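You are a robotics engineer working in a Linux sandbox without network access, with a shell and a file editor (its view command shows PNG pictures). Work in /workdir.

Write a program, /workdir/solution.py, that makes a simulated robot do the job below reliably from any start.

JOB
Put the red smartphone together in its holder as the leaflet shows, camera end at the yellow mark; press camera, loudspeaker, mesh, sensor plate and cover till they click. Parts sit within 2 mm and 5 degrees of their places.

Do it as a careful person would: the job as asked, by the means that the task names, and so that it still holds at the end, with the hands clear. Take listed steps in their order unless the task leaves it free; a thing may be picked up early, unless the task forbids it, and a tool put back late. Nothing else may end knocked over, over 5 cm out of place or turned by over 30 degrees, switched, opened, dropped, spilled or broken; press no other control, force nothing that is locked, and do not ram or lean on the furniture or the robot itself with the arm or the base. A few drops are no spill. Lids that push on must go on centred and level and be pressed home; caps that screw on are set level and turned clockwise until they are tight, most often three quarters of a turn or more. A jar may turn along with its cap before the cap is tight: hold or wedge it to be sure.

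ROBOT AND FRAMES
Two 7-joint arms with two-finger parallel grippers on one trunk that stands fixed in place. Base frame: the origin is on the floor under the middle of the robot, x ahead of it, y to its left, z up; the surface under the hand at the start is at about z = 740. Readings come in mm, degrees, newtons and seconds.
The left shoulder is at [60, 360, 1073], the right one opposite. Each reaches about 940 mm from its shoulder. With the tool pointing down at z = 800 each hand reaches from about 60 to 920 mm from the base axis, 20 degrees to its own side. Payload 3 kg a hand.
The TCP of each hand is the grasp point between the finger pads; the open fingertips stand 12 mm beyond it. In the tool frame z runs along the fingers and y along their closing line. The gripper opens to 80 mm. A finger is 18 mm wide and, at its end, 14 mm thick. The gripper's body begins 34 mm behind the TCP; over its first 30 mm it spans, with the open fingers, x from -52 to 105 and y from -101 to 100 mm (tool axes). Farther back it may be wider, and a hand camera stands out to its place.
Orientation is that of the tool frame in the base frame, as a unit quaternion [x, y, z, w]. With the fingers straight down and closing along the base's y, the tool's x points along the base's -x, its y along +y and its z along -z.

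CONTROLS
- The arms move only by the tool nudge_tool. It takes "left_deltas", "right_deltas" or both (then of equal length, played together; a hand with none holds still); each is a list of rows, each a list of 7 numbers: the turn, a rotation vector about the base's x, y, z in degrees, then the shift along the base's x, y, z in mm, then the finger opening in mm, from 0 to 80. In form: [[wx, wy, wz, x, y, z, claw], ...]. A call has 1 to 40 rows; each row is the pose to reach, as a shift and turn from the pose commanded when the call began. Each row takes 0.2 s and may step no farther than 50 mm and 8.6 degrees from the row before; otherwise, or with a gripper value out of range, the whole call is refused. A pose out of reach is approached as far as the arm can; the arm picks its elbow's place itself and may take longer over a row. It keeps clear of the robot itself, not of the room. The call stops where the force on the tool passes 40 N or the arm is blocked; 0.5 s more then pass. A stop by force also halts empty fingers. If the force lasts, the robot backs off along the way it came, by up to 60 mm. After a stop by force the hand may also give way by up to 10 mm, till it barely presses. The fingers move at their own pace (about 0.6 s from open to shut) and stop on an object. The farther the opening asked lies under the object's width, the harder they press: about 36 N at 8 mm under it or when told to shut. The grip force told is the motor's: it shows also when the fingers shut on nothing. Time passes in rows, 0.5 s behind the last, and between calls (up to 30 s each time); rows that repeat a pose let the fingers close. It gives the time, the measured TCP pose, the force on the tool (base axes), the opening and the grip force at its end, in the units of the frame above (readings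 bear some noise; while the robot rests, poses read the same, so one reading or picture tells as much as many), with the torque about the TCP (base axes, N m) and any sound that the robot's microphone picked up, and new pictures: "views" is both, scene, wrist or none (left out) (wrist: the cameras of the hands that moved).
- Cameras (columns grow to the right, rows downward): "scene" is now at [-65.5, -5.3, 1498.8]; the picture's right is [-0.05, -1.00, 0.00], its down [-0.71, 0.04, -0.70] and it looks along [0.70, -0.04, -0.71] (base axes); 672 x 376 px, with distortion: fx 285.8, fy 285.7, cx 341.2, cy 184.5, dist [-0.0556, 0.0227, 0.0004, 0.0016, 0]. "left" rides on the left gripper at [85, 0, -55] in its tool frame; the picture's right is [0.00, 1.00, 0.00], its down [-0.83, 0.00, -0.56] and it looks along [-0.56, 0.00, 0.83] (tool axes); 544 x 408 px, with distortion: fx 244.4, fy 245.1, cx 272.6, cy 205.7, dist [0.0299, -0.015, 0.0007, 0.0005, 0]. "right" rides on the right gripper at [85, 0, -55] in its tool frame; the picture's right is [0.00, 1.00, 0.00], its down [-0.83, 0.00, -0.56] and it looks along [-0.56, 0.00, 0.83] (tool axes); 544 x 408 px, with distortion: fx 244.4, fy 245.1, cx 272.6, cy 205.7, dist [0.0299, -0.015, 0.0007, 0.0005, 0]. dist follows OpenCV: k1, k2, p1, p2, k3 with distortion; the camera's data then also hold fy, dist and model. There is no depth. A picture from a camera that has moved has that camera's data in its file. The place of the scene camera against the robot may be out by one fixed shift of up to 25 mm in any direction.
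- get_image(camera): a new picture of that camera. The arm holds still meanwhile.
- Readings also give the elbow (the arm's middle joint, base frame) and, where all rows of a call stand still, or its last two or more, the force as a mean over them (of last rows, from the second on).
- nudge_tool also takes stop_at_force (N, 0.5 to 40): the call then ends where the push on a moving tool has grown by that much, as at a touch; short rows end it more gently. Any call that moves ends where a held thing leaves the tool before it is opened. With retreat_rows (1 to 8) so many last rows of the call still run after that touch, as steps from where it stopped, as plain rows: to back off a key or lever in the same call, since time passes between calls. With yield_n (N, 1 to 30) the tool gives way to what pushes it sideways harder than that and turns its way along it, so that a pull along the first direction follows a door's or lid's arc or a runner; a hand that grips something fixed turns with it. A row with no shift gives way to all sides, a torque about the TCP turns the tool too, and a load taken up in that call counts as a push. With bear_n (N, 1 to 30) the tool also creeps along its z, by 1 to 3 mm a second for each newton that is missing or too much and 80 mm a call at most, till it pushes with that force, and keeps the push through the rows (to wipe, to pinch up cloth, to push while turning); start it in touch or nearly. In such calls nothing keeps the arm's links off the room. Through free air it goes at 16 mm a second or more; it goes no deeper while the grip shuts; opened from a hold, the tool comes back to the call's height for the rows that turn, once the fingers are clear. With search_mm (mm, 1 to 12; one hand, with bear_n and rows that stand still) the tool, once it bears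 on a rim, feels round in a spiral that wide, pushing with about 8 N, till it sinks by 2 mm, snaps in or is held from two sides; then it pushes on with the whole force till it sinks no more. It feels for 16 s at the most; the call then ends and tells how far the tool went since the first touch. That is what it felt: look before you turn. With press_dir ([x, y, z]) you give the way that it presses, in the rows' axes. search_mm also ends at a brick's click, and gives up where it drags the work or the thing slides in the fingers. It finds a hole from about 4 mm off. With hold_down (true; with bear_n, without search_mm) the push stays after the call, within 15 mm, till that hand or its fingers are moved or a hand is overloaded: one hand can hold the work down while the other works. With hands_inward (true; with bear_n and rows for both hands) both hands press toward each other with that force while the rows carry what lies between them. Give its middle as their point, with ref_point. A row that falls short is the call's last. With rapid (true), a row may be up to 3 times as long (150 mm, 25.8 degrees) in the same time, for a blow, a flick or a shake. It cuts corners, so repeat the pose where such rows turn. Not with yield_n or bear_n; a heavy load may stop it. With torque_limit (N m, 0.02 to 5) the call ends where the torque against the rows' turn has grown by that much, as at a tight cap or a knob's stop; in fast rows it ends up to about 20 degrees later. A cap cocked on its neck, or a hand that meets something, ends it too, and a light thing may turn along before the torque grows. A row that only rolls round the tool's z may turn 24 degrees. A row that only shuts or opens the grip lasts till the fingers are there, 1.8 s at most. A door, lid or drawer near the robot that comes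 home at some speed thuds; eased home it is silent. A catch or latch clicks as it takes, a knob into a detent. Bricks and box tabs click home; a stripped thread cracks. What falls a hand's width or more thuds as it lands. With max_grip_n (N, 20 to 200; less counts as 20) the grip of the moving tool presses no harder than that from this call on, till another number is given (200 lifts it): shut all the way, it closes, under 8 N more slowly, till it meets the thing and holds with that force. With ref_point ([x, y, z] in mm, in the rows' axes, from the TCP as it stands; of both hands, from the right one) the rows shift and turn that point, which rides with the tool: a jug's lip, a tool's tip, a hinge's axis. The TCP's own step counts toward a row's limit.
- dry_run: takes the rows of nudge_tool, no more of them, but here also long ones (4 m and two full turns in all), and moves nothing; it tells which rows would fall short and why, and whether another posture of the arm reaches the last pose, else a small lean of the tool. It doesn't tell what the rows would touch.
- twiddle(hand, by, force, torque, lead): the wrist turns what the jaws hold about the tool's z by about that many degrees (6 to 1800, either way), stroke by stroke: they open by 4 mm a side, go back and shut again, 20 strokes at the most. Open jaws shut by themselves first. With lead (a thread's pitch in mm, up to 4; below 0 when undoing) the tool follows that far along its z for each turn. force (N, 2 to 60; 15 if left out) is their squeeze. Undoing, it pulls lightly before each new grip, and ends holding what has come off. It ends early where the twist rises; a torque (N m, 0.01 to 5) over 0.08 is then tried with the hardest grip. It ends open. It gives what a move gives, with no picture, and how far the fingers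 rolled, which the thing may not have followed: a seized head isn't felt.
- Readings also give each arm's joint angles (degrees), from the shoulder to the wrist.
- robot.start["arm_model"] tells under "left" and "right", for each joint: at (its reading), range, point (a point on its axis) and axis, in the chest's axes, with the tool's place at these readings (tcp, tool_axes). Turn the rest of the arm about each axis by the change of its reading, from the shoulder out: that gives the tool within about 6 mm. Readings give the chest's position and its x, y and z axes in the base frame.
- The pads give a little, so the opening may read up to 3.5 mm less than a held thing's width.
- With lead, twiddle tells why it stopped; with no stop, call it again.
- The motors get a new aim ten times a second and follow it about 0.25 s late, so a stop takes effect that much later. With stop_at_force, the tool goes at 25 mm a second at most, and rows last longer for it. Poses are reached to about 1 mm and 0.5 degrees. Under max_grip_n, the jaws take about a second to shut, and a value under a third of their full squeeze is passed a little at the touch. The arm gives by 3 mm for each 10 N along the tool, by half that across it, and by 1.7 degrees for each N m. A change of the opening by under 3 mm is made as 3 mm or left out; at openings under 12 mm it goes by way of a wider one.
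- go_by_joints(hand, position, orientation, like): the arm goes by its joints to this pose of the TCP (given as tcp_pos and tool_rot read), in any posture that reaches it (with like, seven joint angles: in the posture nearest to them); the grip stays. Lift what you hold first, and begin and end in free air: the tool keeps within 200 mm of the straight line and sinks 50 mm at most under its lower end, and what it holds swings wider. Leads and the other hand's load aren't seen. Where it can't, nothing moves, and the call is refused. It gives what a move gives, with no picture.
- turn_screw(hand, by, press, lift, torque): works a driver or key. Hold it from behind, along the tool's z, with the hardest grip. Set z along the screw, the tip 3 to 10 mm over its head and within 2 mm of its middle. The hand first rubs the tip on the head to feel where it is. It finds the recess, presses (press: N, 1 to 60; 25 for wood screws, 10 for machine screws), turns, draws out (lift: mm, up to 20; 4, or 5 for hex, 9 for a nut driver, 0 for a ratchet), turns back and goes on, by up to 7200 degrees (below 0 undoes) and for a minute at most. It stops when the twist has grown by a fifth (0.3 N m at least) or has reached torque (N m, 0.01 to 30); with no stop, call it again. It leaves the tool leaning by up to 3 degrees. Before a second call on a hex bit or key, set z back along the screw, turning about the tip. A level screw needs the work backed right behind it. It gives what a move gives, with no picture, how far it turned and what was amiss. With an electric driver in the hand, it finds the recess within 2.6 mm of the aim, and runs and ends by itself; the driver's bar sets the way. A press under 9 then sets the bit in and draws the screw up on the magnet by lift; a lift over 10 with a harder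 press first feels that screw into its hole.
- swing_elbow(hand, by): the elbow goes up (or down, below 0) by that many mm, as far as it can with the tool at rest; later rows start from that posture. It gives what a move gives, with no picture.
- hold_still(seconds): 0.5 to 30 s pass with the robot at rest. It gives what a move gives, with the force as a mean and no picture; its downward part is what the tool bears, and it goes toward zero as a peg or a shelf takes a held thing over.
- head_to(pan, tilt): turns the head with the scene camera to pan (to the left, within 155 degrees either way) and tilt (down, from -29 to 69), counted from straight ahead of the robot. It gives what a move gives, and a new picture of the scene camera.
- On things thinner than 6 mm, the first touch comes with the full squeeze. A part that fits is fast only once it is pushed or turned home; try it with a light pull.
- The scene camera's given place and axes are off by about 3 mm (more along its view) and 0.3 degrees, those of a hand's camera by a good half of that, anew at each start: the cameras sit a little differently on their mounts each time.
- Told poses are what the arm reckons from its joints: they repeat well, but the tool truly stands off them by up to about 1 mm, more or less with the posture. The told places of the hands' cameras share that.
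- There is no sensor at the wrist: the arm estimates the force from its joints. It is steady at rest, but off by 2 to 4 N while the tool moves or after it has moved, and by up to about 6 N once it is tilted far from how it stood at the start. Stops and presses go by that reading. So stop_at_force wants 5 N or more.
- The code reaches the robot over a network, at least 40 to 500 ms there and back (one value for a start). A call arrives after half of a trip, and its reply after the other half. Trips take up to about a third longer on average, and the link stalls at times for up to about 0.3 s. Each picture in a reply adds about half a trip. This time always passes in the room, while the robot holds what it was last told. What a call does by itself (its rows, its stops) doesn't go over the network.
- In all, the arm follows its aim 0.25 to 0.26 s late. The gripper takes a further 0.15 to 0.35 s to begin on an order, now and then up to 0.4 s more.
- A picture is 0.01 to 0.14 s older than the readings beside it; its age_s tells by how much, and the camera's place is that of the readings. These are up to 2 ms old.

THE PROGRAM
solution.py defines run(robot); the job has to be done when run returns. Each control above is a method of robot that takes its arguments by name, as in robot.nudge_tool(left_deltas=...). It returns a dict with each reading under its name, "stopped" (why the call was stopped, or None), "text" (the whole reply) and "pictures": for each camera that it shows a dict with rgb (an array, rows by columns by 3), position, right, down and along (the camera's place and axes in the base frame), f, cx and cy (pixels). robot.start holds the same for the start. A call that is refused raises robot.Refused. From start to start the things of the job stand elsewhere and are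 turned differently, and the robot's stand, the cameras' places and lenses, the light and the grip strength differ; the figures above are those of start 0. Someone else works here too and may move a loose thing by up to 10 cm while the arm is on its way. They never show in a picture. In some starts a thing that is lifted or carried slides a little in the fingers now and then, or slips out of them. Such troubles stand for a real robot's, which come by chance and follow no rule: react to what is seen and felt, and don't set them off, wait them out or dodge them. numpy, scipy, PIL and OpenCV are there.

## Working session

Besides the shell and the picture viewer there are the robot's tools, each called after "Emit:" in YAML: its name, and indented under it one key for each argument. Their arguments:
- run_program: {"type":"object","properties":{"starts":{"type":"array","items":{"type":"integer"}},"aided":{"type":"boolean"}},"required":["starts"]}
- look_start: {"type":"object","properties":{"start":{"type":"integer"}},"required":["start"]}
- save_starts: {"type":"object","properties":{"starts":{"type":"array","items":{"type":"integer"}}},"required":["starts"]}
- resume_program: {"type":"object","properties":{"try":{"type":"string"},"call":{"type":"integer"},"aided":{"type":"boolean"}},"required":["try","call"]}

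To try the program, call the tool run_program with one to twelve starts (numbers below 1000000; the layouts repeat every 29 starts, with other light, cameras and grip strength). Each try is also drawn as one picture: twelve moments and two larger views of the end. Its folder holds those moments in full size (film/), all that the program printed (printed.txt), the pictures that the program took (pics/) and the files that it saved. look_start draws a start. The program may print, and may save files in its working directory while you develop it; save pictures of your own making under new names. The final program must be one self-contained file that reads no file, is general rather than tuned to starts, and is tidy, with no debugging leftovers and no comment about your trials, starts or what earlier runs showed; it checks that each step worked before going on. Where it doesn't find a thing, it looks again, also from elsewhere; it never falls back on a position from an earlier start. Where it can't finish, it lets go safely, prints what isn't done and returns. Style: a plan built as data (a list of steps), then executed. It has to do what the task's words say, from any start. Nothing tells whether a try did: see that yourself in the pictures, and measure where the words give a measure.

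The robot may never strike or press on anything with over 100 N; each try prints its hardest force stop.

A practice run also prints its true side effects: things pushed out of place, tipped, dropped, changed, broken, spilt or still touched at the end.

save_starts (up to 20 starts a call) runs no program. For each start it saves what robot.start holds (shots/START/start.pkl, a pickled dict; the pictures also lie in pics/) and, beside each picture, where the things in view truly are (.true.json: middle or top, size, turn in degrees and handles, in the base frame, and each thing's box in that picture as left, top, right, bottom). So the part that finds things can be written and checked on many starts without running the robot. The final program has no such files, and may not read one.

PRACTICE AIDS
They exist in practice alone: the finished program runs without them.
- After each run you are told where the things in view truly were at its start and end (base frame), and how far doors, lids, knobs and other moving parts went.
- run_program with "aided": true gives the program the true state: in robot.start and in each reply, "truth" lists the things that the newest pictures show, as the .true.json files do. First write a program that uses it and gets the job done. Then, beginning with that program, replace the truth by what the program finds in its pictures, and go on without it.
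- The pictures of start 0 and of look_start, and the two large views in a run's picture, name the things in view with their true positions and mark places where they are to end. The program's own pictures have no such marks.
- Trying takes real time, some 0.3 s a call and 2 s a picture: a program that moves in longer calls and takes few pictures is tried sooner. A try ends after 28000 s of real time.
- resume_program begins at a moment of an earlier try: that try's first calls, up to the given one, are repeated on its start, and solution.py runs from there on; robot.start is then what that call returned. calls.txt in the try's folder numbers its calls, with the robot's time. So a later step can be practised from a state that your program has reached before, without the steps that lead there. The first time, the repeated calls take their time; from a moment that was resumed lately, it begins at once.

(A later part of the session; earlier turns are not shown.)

```bash
cd /workdir && cat src/e_job.py
```

```text
# ---------------------------------------------------------------- the job

def say(*words):
    pass


class Job:
    """The arms, and what has been seen of the things on the bench."""

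    def __init__(self, robot):
        self.robot = robot
        self.arms = [Arm(robot, 'left'), Arm(robot, 'right')]
        self.arm = self.arms[0]     # the arm at work; the other one is parked
        self.holder = None
        self.frame = None           # the frame's pose, once it is in the holder
        self.seated = set()         # the steps that are done
        self.upset = set()          # the steps whose part has had a mishap
        self.first_shots = []       # the bench as it was laid out
        self.sightings = {}         # for each step its part's likely places in the last survey
        self.last_seen = {}
        self.stands = {}            # the blocks on which the parts were laid out
        self.firm_stands = set()    # those of them that were measured closely
        self.failed = []            # moves that did not work on the part as it lies

    # ------------------------------------------------------------ moving

    def park(self, arm):
        self.travel(arm, arm.rest, height=TABLE + 70)

    def by_turns(self):
        return sorted(self.arms, key=lambda arm: arm is not self.arm)

    def travel(self, arm, tips, opening=None, height=None, **options):
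        """Up, over and down; a wide turn is made well away from the leaflet."""
        if arm is not self.arm:
            self.park(self.arm)
            self.arm = arm
        way, stations = gap_between(arm.aim, tips), [arm.aim, tips]
        turning = np.linalg.norm(way[3:]) > 30
        if turning:
            back = self.holder[:3, 1]
            stations[1:1] = [arm.drawn_in(move(-back * max(0, (pose[:3, 3] - self.holder[:3, 3]) @ back - 40)) @ pose)
                             for pose in stations]
        height = height or (TRAVEL if turning or np.linalg.norm(way[:3]) > 80 else HOVER)
        span = max(arm.gap, opening or 0)
        arm.go(*[arm.clear(pose, span, height) for pose in stations], tips, opening=opening, **options)

    def look(self, arm, tips, **options):
        self.travel(arm, tips, views='wrist', **options)
        return arm.shot()

    def overhead(self, arm, tips, model, pose, opening):
        """The hand, turned as at tips, with its camera over a thing; it leans toward the shoulder where it must."""
        turn = move(turn=turn_of(tips))
        ahead = 65 - np.abs(pose[:3, :3].T @ tips[:3, 0]) @ model.size / 2
        home = np.cross([0, 0, 1], arm.shoulder - pose[:3, 3])
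        for lean in range(0, 36, 3):
            view = move(pose[:3, 3], lean * home / np.linalg.norm(home)) @ turn @ move((ahead, 0, 24))
            view = arm.clear(view, opening, HOVER + 4)
            if arm.reaches(view):
                return view
        return arm.clear(raised(tips, 40), opening, HOVER)

    # ------------------------------------------------------------ the holder and the phone in it

    def find_holder(self):
        model, height = MODELS['holder'], TABLE + HOLDER_TOP
        pictures = self.robot.start['pictures']
        for pan in (0, 25, -25, None):
            shot = Shot(pictures['scene'], told_camera(pictures['scene']))
            for lead in spot([(shot, (680, 0))], model, height, 330):
                if lead.score > 0.2 and self.confirm_holder(lead.pose):
                    return
            if pan is not None:
                self.park(self.arm)
                pictures = self.robot.head_to(pan=pan, tilt=45)['pictures']
        raise LookupError('the holder was not found')

    def confirm_holder(self, guess):
        model = MODELS['holder']
        arm = min(self.arms, key=lambda arm: np.linalg.norm(arm.shoulder - guess[:3, 3]))
        shot = self.look(arm, arm.drawn_in(level(guess[:3, 3] + (-60, 0, 130))))
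        near = spot([(shot, guess[:2, 3])], model, guess[2, 3], 50, detail=3)
        if near[0].score < 0.25:
            return False
        ends = [fit([shot], model, near[0].pose @ level((0, 0, 0), flip), [5, 5, 0, 0, 0, 5], blurs=ROUGH)
                for flip in (0, 180)]
        say('holder', near[0].score, [(desc(end.pose), round(end.score, 2)) for end in ends])
        self.holder = max(ends, key=lambda end: end.score).pose
        return True

    def calibrate(self, arm):
        """Set the hand camera right by its own fingers, then measure the holder with it."""
        shots = [self.look(arm, level(self.holder[:3, 3] + (-back, 0.3 * arm.shoulder[1], 133)), opening=80)
                 for back in (130, 60)]
        self.see_phone(arm.calibrate(shots), [])

    def over_holder(self, pose, margin=0):
        return bool((np.abs(carry(inv(self.holder), pose[:3, 3])[:2]) < MODELS['holder'].size[:2] / 2 + margin).all())

    def seat(self, step):
        return (self.holder if step is FRAME else self.frame) @ move(step.seat)

    def on_bench(self, pose):
        return carry(inv(self.holder), pose[:3, 3])[1] < BACK_OF_BENCH

    def at_seat(self, step, thing):
        off = gap_between(self.seat(step), thing.pose)
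        return not thing.model.roll and np.abs(off[:3]).max() < 4 and abs(off[5]) < 12

    def sits(self, step, thing):
        off = gap_between(self.seat(step), thing.pose)
        proud = off[2] + edge_lift(*thing).sum()
        if self.at_seat(step, thing): say('  SITS?', off, 'proud', round(proud, 2))
        return (self.at_seat(step, thing) and np.abs(off[:2]).max() < 1.4 and abs(off[5]) < 3.5
                and proud < (2.8 if step.clicks else 1.45))

    def phone(self):
        """The holder and what has been put into it, lowest first."""
        return [(MODELS['holder'], self.holder)] + [
            (MODELS[step.part], self.frame @ move(step.seat)) for step in PLAN if step in self.seated]

    def see_phone(self, shots, in_front):
        """Bring the holder's and the frame's pose up to date."""
        things = self.phone()
        hidden = BATTERY in self.seated or any(model.size[1] > 100 for model, _ in in_front)
        first = int(FRAME in self.seated and not hidden)    # the frame where it can be seen, else the holder
        model, was = things[first]
        found = fit(shots, model, was, [2, 2, 1, 0, 0, 2], things[:first], things[first + 1:] + in_front,
                    blurs=QUICK + (0,))
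        say('  phone', first, desc(found.pose), round(found.score, 2))
        self.holder = found.pose @ inv(was) @ self.holder
        if self.seated:
            self.frame = found.pose @ inv(was) @ self.frame

    # ------------------------------------------------------------ finding a part

    def loose(self, but=None):
        """The parts that still lie about, where they were sighted."""
        return [Thing(MODELS[step.part], self.sightings[step][0])
                for step in PLAN if step is not but and step not in self.seated and self.sightings[step]]

    def survey(self, turn=0):
        """Picture the bench from a raster of places, each turn from other ones, and look for all loose parts."""
        shift_x, shift_y, height, lean = [(0, 0, 133, 0), (-60, 60, 100, -15), (50, -50, 110, 0)][turn % 3]
        views = []
        for arm in self.by_turns():
            for x, y in ((90, -130), (230, -130), (230, 0), (90, 0)):
                place = (-np.sign(arm.shoulder[1]) * (x + shift_x), y + shift_y, height)
                tips = arm.drawn_in(self.holder @ level(place, 90) @ move(turn=(0, lean, 0)))
                if arm.reaches(tips):
                    views.append((self.look(arm, tips, opening=80), carry(tips, (15, 0, -height))))
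        leads = []
        for step in (step for step in PLAN if step not in self.seated):
            model, height = MODELS[step.part], TABLE + PLINTH_TOP * (step is not COVER)
            leads += [(lead.score - 0.3 * self.over_holder(lead.pose), step, lead.pose)
                      for lead in spot(views, model, height, 120 + model.size[1] / 2)
                      if lead.score > 0.2 and self.on_bench(lead.pose)]
        self.sightings = {step: [] for step in PLAN}
        for score, step, pose in sorted(leads, key=lambda lead: -lead[0]):
            taken = self.sightings[step] + [thing.pose for thing in self.loose() if thing.model is not MODELS[COVER.part]]
            if all(np.linalg.norm(pose[:2, 3] - other[:2, 3]) > 15 for other in taken):
                self.sightings[step].append(pose)
                if len(self.sightings[step]) < 3: say('  sighted', step.part, desc(pose)[[0, 1, 5]].round(), round(score, 2))
        return [shot for shot, _ in views]

    def get_to_know_bench(self):
        self.first_shots = self.survey()
        for step, poses in self.sightings.items():
            if poses:
                self.last_seen[step] = Thing(MODELS[step.part], poses[0])
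            if poses and step is not COVER:
                self.stands[step] = Box(poses[0], 0.8 * MODELS[step.part].size[:2] + 4)

    def changes(self, step, shots):
        """Places where something new has turned up since the first survey, the plainest first."""
        found = []
        for shot in shots:
            earlier = min(self.first_shots, key=lambda other: np.linalg.norm(other.camera - shot.camera))
            for lead in surprises(shot, earlier, self.phone() + self.loose(step), TABLE + 5):
                ray = shot.camera[:3, 3] - lead.pose[:3, 3]
                higher = move(ray / ray[2] * HOLDER_TOP) @ lead.pose
                found.append(Fit(higher, 0.7 * lead.score) if self.over_holder(higher) else lead)
        places = []
        for pose, score in sorted(found, key=lambda lead: -lead.score):
            if self.on_bench(pose) and all(np.linalg.norm(pose[:2, 3] - other[:2, 3]) > 20 for other in places):
                places.append(flattened(pose) @ level((0, 0, 0), yaw_of(self.holder)))
                say('  change', desc(pose)[:3].round(), round(score, 2))
        return places

    def leads(self, step):
        """How a part may lie, the likeliest first; the bench is pictured anew when the guesses run out."""
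        if step in self.last_seen:
            yield self.last_seen[step]
        self.upset.add(step)
        for turn in range(4):
            changes, sightings = self.changes(step, self.survey(turn)), self.sightings[step]
            for pose in changes[:1] + sightings[:1] + changes[1:6] + sightings[1:turn + 2] + [self.seat(step)]:
                yield Thing(MODELS[step.part], pose)

    def find(self, step):
        """The part as it lies."""
        for guess in self.leads(step):
            say('lead', desc(guess.pose), 0)
            if (thing := self.examine(step, self.facing(*guess))):
                self.last_seen[step] = thing
                return thing
        raise LookupError(f'the {step.part} was not found')

    def scenery(self, step, shot, place):
        """The known things round a place, lowest first; a lost part must not be mistaken for one of them."""
        things = self.phone() if self.over_holder(place, 40) else []
        for model, pose in self.loose(step) if step in self.upset else ():
            if np.linalg.norm(pose[:2, 3] - place[:2, 3]) < 25 + model.size.max() / 2:
                found = fit([shot], model, pose, [3, 3, 3, 0, 0, 6], blurs=ROUGH)
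                things += [Thing(model, found.pose)] * int(found.score > 0.35)
        return things

    def postures(self, step):
        """The part's model; after a mishap a small part may also lie on its back or on its side."""
        model = MODELS[step.part]
        return [model, model.rolled(180), model.rolled(90)] if step in self.upset and model.small else [model]

    def recognise(self, step, shot, guess):
        """The posture and pose that best suit the picture near the guess, and their score."""
        found, behind = [(0, None)], self.scenery(step, shot, guess.pose)

        def consider(model, start, spread):
            pose, score = fit([shot], model, start, spread, behind, blurs=ROUGH)
            say('  spot', model.roll, desc(pose), round(score, 2))
            found.append((score - 0.02 * bool(model.roll), Thing(model, pose)))

        def best():
            return max(found, key=lambda one: one[0])

        consider(*guess, [3, 3, 0, 4, 4, 8])
        for n, height in enumerate((guess.pose[2, 3], TABLE + MAT_TOP, TABLE + 17)):
            if best()[0] > 0.55 and (n > 0 or self.at_seat(step, guess)):
                break
            wide = n > 0 and step in self.upset and guess.model.small   # it may have bounced away
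            for model in self.postures(step):
                leads = spot([(shot, guess.pose[:2, 3])], model, height, 60 if wide else 25, detail=2, count=1 + wide)
                for lead, flip in product(leads, (0,) if model.symmetric else (0, 180)):
                    consider(model, lead.pose @ level((0, 0, 0), flip), [3, 3, 3, 6, 6, 8])
        return best()

    def facing(self, model, pose):
        """The part; of a symmetric one's two poses, the one that is turned more like its seat."""
        backward = model.symmetric and abs(wrap(yaw_of(pose) - yaw_of(self.holder))) > 100
        return Thing(model, pose @ level((0, 0, 0), 180 * backward))

    def examine(self, step, thing):
        """Measure a part from above and from the side, with the hand that is to take it; None if it is not there."""
        least = 0.42 if thing.model.small else 0.2      # small parts have many look-alikes
        if not (grip := self.choose(step, thing)):
            return None
        above = seen = None
        for _ in range(3):
            arm, tips, wide = grip.arm, grip.tips, min(80, (grip.way.width if grip.way else 50) + 30)
            shot = self.look(arm, self.overhead(arm, tips, *thing, wide), opening=wide)
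            if self.over_holder(thing.pose):
                self.see_phone([shot], [thing])
            score, found = self.recognise(step, shot, Thing(thing.model, flattened(thing.pose)))
            say('  above', arm.side, found and found.model.roll, found and desc(found.pose), round(score, 2))
            if score < least - 0.07:
                break
            above, seen = shot, found
            tips = move(seen.pose[:3, 3] - thing.pose[:3, 3]) @ tips
            thing = self.facing(seen.model, flattened(seen.pose, thing.pose[2, 3]))
            better = self.choose(step, thing) or grip
            if better.arm is arm and (np.abs(gap_between(grip.tips, better.tips))[[0, 1, 5]] < (12, 12, 25)).all():
                break
            grip = better
        if not seen:
            return None
        beside = self.look(arm, arm.drawn_in(arm.clear(move((0, 0, -40)) @ tips, wide, HOVER)))
        score, (model, pose) = self.triangulate(step, above, beside, seen)
        say('  both', model.roll, desc(pose), round(score, 2), 'lift', edge_lift(model, pose).round(2))
        if score < least:
            return None
        thing = self.facing(model, pose)
        if self.at_seat(step, thing):
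< truncated lines 285-338 >
...          tips = (level(point, yaw_of(self.holder) + (-90 if lean > 0 else 90)) @ move(turn=(0, lean, 0))
                        @ move((-LOWEST_EDGE * np.sign(lean), 0, 0)))
                if arm.reaches(tips):
                    return Grip(arm, tips, 0, None, None)
        return None

    def pinch(self, step, thing, limit=np.inf):
        """The cheapest grip that is free of obstacles and within reach, at best at the part's seat too."""
        (model, pose), best = thing, None
        obstacles, lowest = self.obstacles(step, pose), carry(pose, underside(model))[:, 2].min()
        stances = [pose] + [flattened(pose, lowest - model.foot)] * int(tilt_of(pose) > 4)  # the hand may stay level
        for way, arm, stance in product(ways_to_hold(step, model), self.arms, stances):
            if way.cost >= limit:
                break
            if way.direct and stance is not pose:
                continue
            for cost, grip in self.grips(step, thing, way, arm, stance, obstacles, min(lowest, TABLE + MAT_TOP + 1)):
                if cost < limit and all(np.abs(gap_between(grip.tips, other)).max() > 3 for other in self.failed):
                    best, limit = grip, cost
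        return best

    def grips(self, step, thing, way, arm, stance, obstacles, ground):
        """One way of holding a part, with a wide and a narrow opening, each with its cost."""
        model, squared = thing.model, stance @ swung(way)
        planned = way.direct and not way.swing and self.at_seat(step, thing)    # the plan has left room for this grip

        def least_hinge(place, start):
            angles = [0] if way.across or model.roll else range(start, 11, 2)
            return next((angle for angle in angles if arm.reaches(place @ hinged(model, angle) @ way.hold)), None)

        if (tipped := least_hinge(squared, step.hinge * planned)) is None:
            return
        if way.swing and obstacles.clearance(carry(raised(squared, 2), underside(model))) < 0:
            return
        squared = squared @ hinged(model, tipped)
        tips, askew = squared @ way.hold, np.radians(abs(way.swing))
        hinge = None if not way.direct else 0 if model.roll else least_hinge(self.seat(step), step.hinge)
        cost = way.cost + self.awkwardness(arm, tips) + (DETOUR * way.direct if hinge is None else 0.7 * hinge)
        if planned:
            yield cost + 0.5 * tipped, Grip(arm, tips, way.width + 5, way, hinge)
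            return
        for room in (7, 2.5):
            opening = min(80, round(way.width / np.cos(askew) + FINGER_WIDTH * np.tan(askew) + 2 * room))
            points = carry(tips, hand_points(opening, room))
            lift = max(obstacles.lift(points, ground), -way.width * np.sin(np.radians(tipped)))
            depth = bite(model, thing.pose @ swung(way), raised(tips, lift), way.across)
            risk = (6 - obstacles.clearance(points + (0, 0, lift))) ** 2 + 300 * max(0, 1.75 - depth) + 3 * max(0, lift)
            if depth > 1:
                taken = way._replace(hold=inv(squared) @ raised(tips, lift))
                yield cost + 2 * tipped + 5 * (room < 7) + risk, Grip(arm, raised(tips, lift), opening, taken, hinge)

    # ------------------------------------------------------------ handling

    def in_hand(self, step, arm, shot, behind):
        """Measure the part in the fingers; they centre it and square it, but it may ride up or tip between them."""
        model, held = arm.load
        spread = [0.2, 0, 1.5, 2, 0, 0] if step.across else [0, 0.2, 1.5, 0, 2, 0]
        found = fit([shot], model, shot.tips @ held, spread, behind, held=True)
        if step.across and found.score < 0.45:  # a wide part's perspective tells whether it has slid along the pads
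            start = best_of([shot], model, lengthwise(shot.tips @ held), behind, held=True)
            slid = fit([shot], model, start, [0.2, 3, 1.5, 2, 0, 0], behind, held=True)
            found = slid if slid.score > found.score + 0.12 else found
        say('  held', gap_between(shot.tips @ held, found.pose), round(found.score, 2))
        arm.load = Thing(model, inv(shot.tips) @ found.pose)

    def pick(self, step, thing, grip):
        arm, tips, way = grip.arm, grip.tips, grip.way
        self.failed.append(tips)
        self.travel(arm, arm.clear(tips, grip.opening, HOVER), opening=grip.opening, rest=2)
        down = arm.settle(tips, (0.7, 0.7, 0.3))
        miss = gap_between(arm.tips, tips)
        say('  at grip', arm.side, desc(way.hold), way.swing, round(grip.opening), grip.hinge, down, miss)
        if miss[2] < -1.6:
            raise Trouble('the fingers did not get down beside it')
        arm.grip(0, max_grip_n=20, views='wrist')
        say('  gap', arm.gap)
        if not 0.8 * way.width - 3 < arm.gap < way.width + 2:
            raise Trouble(f'the fingers closed to {arm.gap:.1f} mm on it')
        arm.load = Thing(thing.model, move((miss[0], 0, miss[2]), (0, miss[4], 0)) @ inv(way.hold))
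        if grip.hinge is not None and not thing.model.roll:
            self.in_hand(step, arm, arm.shot(), self.phone() if self.over_holder(thing.pose) else [])
        arm.go(raised(arm.aim, 6), step=3)
        self.begin_afresh()

    def let_go(self, step, arm, room=5):
        """Open, wider if the fingers still press on something, and rise."""
        if arm.load:
            place = arm.tips @ arm.load.pose
            self.last_seen[step] = Thing(arm.load.model, flattened(place, min(place[2, 3], TABLE + 15) - 1))
        for _ in range(3):
            arm.grip(arm.gap + room)
            if arm.squeeze < 4:
                break
        arm.load = None
        arm.go(arm.clear(raised(arm.aim, 6), arm.gap, HOVER), step=10)

    def set_down(self, step, arm):
        """Lower whatever the fingers hold till it is borne, and let go."""
        if arm.load:
            arm.grip(0)
            with suppress(Trouble):
                if tilt_of(arm.aim) > 45:
                    arm.go(flattened(arm.aim))
                if arm.gap > 2:
                    arm.play(arm.line(arm.aim, raised(arm.aim, TABLE - arm.aim[2, 3]), 2.0), stop_at_force=6)
        self.let_go(step, arm, 10)

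    def place(self, step, grip):
        arm, model = grip.arm, MODELS[step.part]

        def goal():
            """Fingers that reach deeper than planned let the part go from higher up."""
            lowest = carry(inv(arm.load.pose), [(a * LOWEST_EDGE, 0, 0) for a in SIDES])[:, 2].min()
            return raised(self.seat(step) @ hinged(model, grip.hinge) @ inv(arm.load.pose), max(0, step.height - lowest))

        gap = arm.gap
        shot = self.look(arm, raised(goal(), 11 if model.size[1] > 100 else 7))
        if abs(arm.gap - gap) > 2:
            raise Trouble('it slipped in the fingers')
        self.see_phone([shot], [(model, shot.tips @ arm.load.pose)])
        self.in_hand(step, arm, shot, self.phone())
        self.see_phone([shot], [(model, shot.tips @ arm.load.pose)])
        if arm.settle(raised(goal(), 3.5), (0.3, 0.3, 0.6)):
            arm.settle(raised(goal(), 0.5), (0.3, 0.3, 0.6))
        say('  placed', arm.reply['stopped'], gap_between(self.seat(step) @ hinged(model, grip.hinge), arm.tips @ arm.load.pose))
        self.let_go(step, arm, 14 if step.across else 5)
        self.last_seen[step] = Thing(model, self.seat(step))

    def lay_aside(self, step, arm, lean=0):
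        """Lay a part on an empty stand or before the holder, where it can be taken with a better grip."""
        model, held = arm.load
        empty = [self.stands[other] for other in PLAN
                 if other in self.firm_stands and (other is step or other in self.seated) and step not in self.upset]
        places = [stand.pose for stand in empty if (stand.size > np.minimum(model.size[:2] + 8, (40, 90))).all()]
        places += [self.holder @ move((side, -back - model.size[1] / 2, -HOLDER_TOP))
                   for back in (115, 150, 185) for side in (0, -45, 45)]
        for place, turn in product(places, (0, 180, 90, -90)):
            place = place @ level((0, 0, -model.foot), turn)
            goal = arm.clear(place @ inv(held) @ move(turn=(0, lean, 0)), arm.gap, place[2, 3] + model.foot)
            points = np.vstack([carry(goal, hand_points(round(arm.gap) + 14)), carry(raised(place, 3), underside(model))])
            if arm.reaches(goal) and self.obstacles(step, place).clearance(points) > 5:
                if model.roll or self.pinch(step, self.facing(model, place), 0.7 * DETOUR):
                    break
        else:
            raise Trouble('there is no place to lay it down')
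        say('  aside', desc(place))
        self.travel(arm, raised(goal, 8))
        self.set_down(step, arm)

    def hand_over(self, step, giver):
        """Right an overturned part: the other hand takes it from the opposite side."""
        taker = next(arm for arm in self.arms if arm is not giver)
        model, held = giver.load
        middle, side = carry(held, (0, 0, model.size[2] / 2)), np.sign(giver.shoulder[1])
        offer = move(MEETING, (-90 * side, 0, 0))
        accept = offer @ move((2 * middle[0], 0, middle[2] + 4), (180, 0, 0))
        giver.go(giver.clear(giver.aim, giver.gap, TRAVEL), move(MEETING + (0, 60 * side, 0)), offer)
        taker.go(move(MEETING - (0, 150 * side, 0)), accept @ move((0, 0, 40)), opening=giver.gap + 20)
        taker.go(accept, step=5, stop_at_force=12)
        taker.grip(0, max_grip_n=20)
        say('  handed', giver.gap, taker.gap)
        if abs(taker.gap - giver.gap) > 3:
            taker.grip(giver.gap + 20)
            self.park(taker)
            raise Trouble('the other hand did not get hold of it')
        giver.grip(giver.gap + 20)
        giver.load, taker.load = None, Thing(MODELS[step.part], inv(accept) @ offer @ held @ model.upright)
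        giver.go(offer @ move((0, 0, 60)))
        self.travel(taker, move(MEETING))

    def touch_down(self, grip):
        self.travel(grip.arm, raised(grip.tips, 10), opening=0, rest=3)
        grip.arm.go(raised(grip.tips, 3))

    def drag(self, step, thing, grip):
        """Draw a part along under a fingertip, toward a place where it can be gripped."""
        arm, (model, pose) = grip.arm, thing
        obstacles, points = self.obstacles(step, pose), carry(pose, underside(model)) + (0, 0, 1)
        flat, room = flattened(pose, points[:, 2].min() - 1 - model.foot), min(0.5, obstacles.clearance(points))
        for length, turn in product((10, 25, 45, 80), (0, -30, 30, -60, 60, -90, 90, -135, 135, 180)):
            shift = carry(level((0, 0, 0), heading(arm.shoulder - pose[:3, 3]) + turn), (length, 0, 0))
            swept = np.vstack([points + share * shift for share in (0.25, 0.5, 0.75, 1)])
            tried = any(np.linalg.norm(shift - other[:3, 3]) < 1 for other in self.failed)
            if not tried and obstacles.clearance(swept) >= room and self.pinch(step, Thing(model, move(shift) @ flat)):
                break
        else:
            raise LookupError(f'the {step.part} cannot be gripped where it lies')
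        say('  drag', shift)
        self.failed.append(move(shift))
        self.touch_down(grip)
        arm.play([arm.aim] * 4 + arm.line(arm.aim, move(1.3 * shift) @ arm.aim, 4), bear_n=6, press_dir=[0, 0, -1])
        self.last_seen[step] = Thing(model, move(shift) @ flat)
        arm.go(raised(arm.tips, 15), step=8)

    def press(self, step):
        """Press on the part with shut fingers till it clicks."""
        if not (grip := self.poke(carry(self.seat(step), (0, 0, MODELS[step.part].top)))):
            raise LookupError(f'the {step.part} is too far away to be pressed')
        self.touch_down(grip)
        for force in (22, 30):
            reply = grip.arm.play([grip.arm.aim] * 10, bear_n=force, press_dir=[0, 0, -1])
            say('  pressed', force, reply['text'].partition('heard')[2][:10], gap_between(grip.tips, grip.arm.tips))
            if grip.arm.heard_click:
                break
        grip.arm.go(raised(grip.tips, 12), step=8)

    # ------------------------------------------------------------ the steps

    def look_over(self):
        """See that the parts which merely lie in the frame are still in their places."""
        for step in PLAN:
            if step.part in LOOSE_UNDER_COVER:
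                self.seated.remove(step)
                self.last_seen[step] = Thing(MODELS[step.part], self.seat(step))
                self.do(step)

    def attempt(self, step):
        """Look at the part and do the next thing that it needs; True once it is in its place."""
        thing = self.find(step)
        if self.sits(step, thing):
            if step is FRAME:
                self.frame = flattened(thing.pose, self.holder[2, 3])
            if step.clicks:
                self.press(step)
            if not step.clicks or any(arm.heard_click for arm in self.arms):
                return True
        if not (grip := self.choose(step, Thing(thing.model, steadied(*thing)))):
            raise LookupError(f'the {step.part} is out of reach')
        if not grip.way:
            self.drag(step, thing, grip)
            return False
        self.pick(step, thing, grip)
        if grip.hinge is None or (step is COVER and self.over_holder(thing.pose)):
            self.lay_aside(step, grip.arm)
        elif thing.model.roll == 90:
            self.lay_aside(step, grip.arm, TOPPLE - lean_and_yaw(grip.way.hold)[0][1])
        elif thing.model.roll == 180:
            self.hand_over(step, grip.arm)
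            self.lay_aside(step, self.arm)
        else:
            self.place(step, grip)
        return False

    def begin_afresh(self):
        self.failed = []
        for arm in self.arms:
            arm.heard_click = False

    def do(self, step):
        self.begin_afresh()
        for _ in range(TRIES):
            try:
                if self.attempt(step):
                    self.seated.add(step)
                    return
            except Trouble as trouble:
                print(f'{step.part}: {trouble}; trying again')
                self.upset.add(step)
                for arm in self.arms:
                    if arm.load or arm is self.arm:
                        with suppress(Trouble):
                            self.set_down(step, arm)
        raise LookupError(f'the {step.part} could not be seated')


def run(robot):
    job = Job(robot)
    try:
        for arm in job.arms:
            arm.go(arm.rest)
        job.find_holder()
        for arm in job.arms:
            job.calibrate(arm)
        job.get_to_know_bench()
        for step in PLAN:
            if step is COVER:
                job.look_over()
            job.do(step)
            print(f'{step.part}: in its place')
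    except (Trouble, LookupError) as reason:
        print(f"Stopped: {reason}. Not done: {', '.join(step.part for step in PLAN if step not in job.seated)}.")
    with suppress(Trouble):
        job.park(job.arm)
```

```bash
cd /workdir && sed -n 280,342p src/e_job.py; cat mk.sh sub.py f.sh g.sh; cat xd.py xf.py; cat cases.py
```

```text
        say('  both', model.roll, desc(pose), round(score, 2), 'lift', edge_lift(model, pose).round(2))
        if score < least:
            return None
        thing = self.facing(model, pose)
        if self.at_seat(step, thing):
            return thing
        thing = Thing(model, steadied(*thing))
        on_stand = tilt_of(thing.pose) < 1 and abs(pose[2, 3] - TABLE - PLINTH_TOP) < 2 and not self.over_holder(pose)
        if on_stand and step is not COVER and step not in self.firm_stands | self.upset:
            self.stands[step] = Box(thing.pose, 0.8 * model.size[:2])
            self.firm_stands.add(step)
        return thing

    def triangulate(self, step, above, beside, thing):
        """The pose that suits both pictures, from one that suits the first, and its score."""
        (model, pose), shots = thing, [above, beside]
        if self.over_holder(pose, 40):
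            self.see_phone(shots, [thing])
        behind = self.scenery(step, above, pose)
        ray = pose[:3, 3] + (0, 0, model.size[2]) - above.camera[:3, 3]
        depths = [move(ray / ray[2] * (height - pose[2, 3])) @ pose for height in np.arange(TABLE, TABLE + 28, 1.5)]
        pose, score = fit(shots, model, best_of([beside], model, depths, behind), [2, 2, 2, 8, 8, 5], behind)
        if not model.small and score < 0.6:     # the ends of a large part can catch on the wrong edges
            start = best_of(shots, model, lengthwise(flattened(pose)), behind)
            pose, score = max((pose, score), fit(shots, model, start, [2, 2, 2, 8, 8, 5], behind), key=lambda one: one[1])
        found = [(score, Thing(model, pose))]
        for other, flip in product(self.postures(step)[:2] if model.roll != 90 else (), (0, 180)):
            if other is not model or (flip and not model.symmetric):
                start = pose @ level((0, 0, 0), flip + 90 * (abs(other.size[0] - model.size[0]) > 0.1))
                turned = fit(shots, other, start, [1, 1, 0, 0, 0, 0], behind, blurs=(0.8, 0))
                say('  turned', other.roll, flip, round(turned.score, 3), 'was', round(score, 3))
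                found.append((turned.score, Thing(other, turned.pose)))
        return max(found, key=lambda one: one[0])

    # ------------------------------------------------------------ choosing a grip

    def obstacles(self, step, pose):
        """What the fingers could meet near a part."""
        boxes = [Box(place @ box.pose, box.size) for model, place in self.phone() for box in model.boxes]
        boxes += [Box(raised(place, model.top + MAT_TOP), model.size[:2] + 4) for model, place in self.loose(step)]
        boxes += [stand for stand in self.stands.values() if np.linalg.norm(stand.pose[:3, 3] - pose[:3, 3]) > 5]
        return Obstacles(boxes)

    def awkwardness(self, arm, tips):
        """A cost for a hand that turns its camera away from the robot, comes near the leaflet or is not at work."""
        points = carry(inv(self.holder) @ tips, hand_points(80))
        beyond = max(0, (points[:, 1] - 0.5 * points[:, 2]).max() - BACK_OF_BENCH)
        turned = abs(wrap(yaw_of(tips) - heading(tips[:3, 3] - arm.shoulder)))
        return 0.5 * beyond + turned / 30 + 3 * (arm is not self.arm)

    def choose(self, step, thing):
        """A grip on the part or, where there is none, a fingertip on its top."""
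        return self.pinch(step, thing) or self.poke(carry(thing.pose, (0, 0, thing.model.top)))

    def poke(self, point):
        """Shut fingers on a point; they lean where the arm needs that."""
        for leans in ((0, -8, -15), range(20, 41, 5)):
            for arm, lean in product(self.by_turns(), leans):
                tips = (level(point, yaw_of(self.holder) + (-90 if lean > 0 else 90)) @ move(turn=(0, lean, 0))
                        @ move((-LOWEST_EDGE * np.sign(lean), 0, 0)))
                if arm.reaches(tips):
                    return Grip(arm, tips, 0, None, None)
        return None
#!/bin/bash
# mk.sh experiment.py  -> development build
cat src/[a-e]*.py devhooks.py "$@" > solution.py
def sub(p,*pairs):
    s=open('/workdir/src/'+p).read()
    for a,b in zip(pairs[::2],pairs[1::2]):
        assert s.count(a)==1,(p,a,s.count(a))
        s=s.replace(a,b)
    open('/workdir/src/'+p,'w').write(s)
#!/bin/bash
# f.sh run part lines [extra-exclude]
sed -n "/===== $2/,\$p" runs/$1/trace.txt | grep -v "spot\|phone\|sighted\|turned${4:+\|$4}" | sed 's/  */ /g; s/\.0\([],]\)/\1/g; s/\. / /g; s/\.\]/]/g' | cut -c1-150 | head -$3
#!/bin/bash
# g.sh run before after : context round each trouble
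grep -v "spot\|phone\|sighted\|turned\|lead\|above\|change" runs/$1/trace.txt | sed 's/  */ /g; s/\.0\([],]\)/\1/g; s/\. / /g; s/\.\]/]/g' | cut -c1-130 | grep -B${2:-5} -A${3:-3} "trying again"

# ---- development wrapper
TN={'frame':'compact phone frame','camera':'twin camera','earpiece':'earpiece','motor':'vibration motor','loudspeaker':'loudspeaker','mesh':'slotted speaker mesh','port board':'charging port board','main board':'small main board','sensor plate':'fingerprint sensor plate','battery':'compact battery','cover':'compact back cover'}
DEV={'part':'start','trace':None,'robot':None}
def say(*w):
    r=DEV['robot'];print(f'#{r.n}',*w,file=DEV['trace'],flush=True)
_shot=Arm.shot
def shot(self):
    s=keep(_shot(self),DEV['part']);t=DEV['robot'].truth.get(TN.get(DEV['part']))
    say(f'   [s{SHOTS[0]:03d}]',(t['centre'],t['yaw'],t['tilt'],t['foot_top_z']) if t else '');return s
Arm.shot=shot
_do=Job.do
def do(self,step):
    DEV['part']=step.part;say('=====',step.part,f'real {time.time()-DEV["robot"].t0:.0f}');return _do(self,step)
Job.do=do
_print=print
def print(*a,**k):
    if 'file' not in k and DEV['trace']:
        _print('!!',*a,file=DEV['trace'],flush=True)
        if 'in its place' in str(a[0]): return
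    _print(*a,**k)
_run=run
def run(robot):
    DEV['robot']=Logged(robot);DEV['trace']=open('trace.txt','w');_run(DEV['robot']);print('calls',DEV['robot'].n,'real',int(time.time()-DEV['robot'].t0))
_ih=Job.in_hand
def in_hand(self,step,arm,shot,behind):
    t=DEV['robot'].truth.get(TN[step.part]);m,held=arm.load
    if t: say('   true-held',(np.array(t['centre'])-carry(shot.tips@held,(0,0,(m.top+m.foot)/2)))@shot.tips[:3,:3],'tilt',t['tilt'],'exp',round(tilt_of(shot.tips@held),1))
    return _ih(self,step,arm,shot,behind)
Job.in_hand=in_hand

# ---- fault injection: every part is dropped once on its way
FAULT={'rows':None,'done':set(),'rng':None}
_pick=Job.pick
def pick(self,step,pose,grip):
    _pick(self,step,pose,grip)
    if FAULT['rng'] is None: FAULT['rng']=np.random.default_rng(int(abs(self.robot.start['left_tcp_pos'][0]*1000+self.robot.start['right_tcp_pos'][1]*10))+SEED)
    if step.part not in FAULT['done']: FAULT['done'].add(step.part);FAULT['rows']=int(FAULT['rng'].integers(1,19))
Job.pick=pick
SEED=0
def nudge_tool(s,**kw):
    call=Logged.__getattr__(s,'nudge_tool');side='left' if 'left_deltas' in kw else 'right';rows=kw[side+'_deltas']
    if rows[-1][6]>0: FAULT['rows']=None
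    if FAULT['rows'] is None: return call(**kw)
    k=FAULT['rows']
    if k>=len(rows): FAULT['rows']-=len(rows);return call(**kw)
    FAULT['rows']=None
    rows=[list(r) for r in (rows+[rows[-1]]*4)[:k+4]]
    for r in rows[k:]: r[6]=min(80,max(DEV['gap']+8,14))
    kw[side+'_deltas']=rows;kw.pop('views',None)
    o=call(**kw);o['stopped']='stopped in row 0: the held thing left the tool'
    say('DROP at',o[side+'_tcp_pos']);return o
Logged.nudge_tool=nudge_tool
_note=Arm.note
def note(self,reply):
    _note(self,reply)
    if getattr(self,'load',None): DEV['gap']=self.gap
Arm.note=note
_do2=Job.do
def do(self,step):
    try: _do2(self,step)
    except LookupError as e:
        t=DEV['robot'].truth.get(TN[step.part]);print('FAILED',e,t['centre'],t['yaw'],t['tilt'])
        if step is PLAN[0]: raise
Job.do=do
Job.look_over=lambda self: None
from dev import *
import re
def pose_of(txt):
    v=np.array(txt.split(),float);T=np.eye(4);T[:3,:3]=Rotation.from_euler('xyz',v[3:],degrees=True).as_matrix();T[:3,3]=v[:3];return T
class R: pass
_start=pickle.load(open('shots/0/start.pkl','rb'))
def job(c):
    r=R();r.start=_start;J=Job(r);J.holder=c['holder'];J.frame=c['holder'];J.sightings={s:[] for s in PLAN}
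    k=[s.part for s in PLAN].index(c['part']);J.seated=set(PLAN[:k]);return J,PLAN[k]
def cases(*runs):
    out=[]
    for f in sorted(sum((glob.glob(f'runs/{a}*/trace.txt') for a in runs),[])):
        run=f.split('/')[1];part=None;shots=[];holder=None;seen=None;lead=None;ab=None
        for l in open(f):
            if '=====' in l: part=l.split('===== ')[1].split(' real')[0]
            if 'upsetting' in l: part=l.split('upsetting ')[1].strip()
            if (m:=re.search(r'holder [\d.]+ (.*)',l)):
                e=re.findall(r'array\(\[(.*?)\]\), (?:np.float64\()?(-?[\d.]+)',m.group(1));holder=pose_of(max(e,key=lambda x:float(x[1]))[0].replace(',',' '))
            if (m:=re.search(r'phone \d \[(.*?)\]',l)): holder=pose_of(m.group(1))
            if (m:=re.search(r'\[s(\d+)\] \((.*)\)',l)): shots.append((int(m.group(1)),eval(m.group(2))))
            if (m:=re.search(r' lead \[(.*?)\]',l)): lead=pose_of(m.group(1))
            if (m:=re.search(r'above \w+ (\d+) \[(.*?)\] (-?[\d.]+)',l)): ab=(int(m.group(1)),pose_of(m.group(2)),float(m.group(3)))
            if (m:=re.search(r'both (\d+) \[(.*?)\] (-?[\d.]+)',l)):
                out.append(dict(run=run,part=part,holder=holder,lead=lead,above=shots[-2][0],beside=shots[-1][0],truth=shots[-1][1],seen=ab,roll=int(m.group(1)),pose=pose_of(m.group(2)),score=float(m.group(3))))
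    return out
def shots_of(c): return [load(f"runs/{c['run']}/s{c[k]:03d}_*") for k in('above','beside')]
def err(c,model,pose):
    mid=carry(pose,(0,0,(model.top+model.foot)/2));return (mid-np.array(c['truth'][0]))@pose[:3,:3]
if __name__=='__main__':
    C=cases(*sys.argv[1:]);print(len(C))
    for c in C:
        m=MODELS[c['part']];m=m.rolled(c['roll']) if c['roll'] else m;e=err(c,m,c['pose'])
        if np.abs(e[:2]).max()>1.8 and np.abs(e).max()<25 or (np.abs(e).max()<25 and abs(wrap(yaw_of(c['pose'])-c['truth'][1]))>5 and not m.symmetric and not c['roll']): print(c['run'],c['part'],c['above'],c['roll'],e,c['score'],c['truth'],round(yaw_of(c['pose'])))
```

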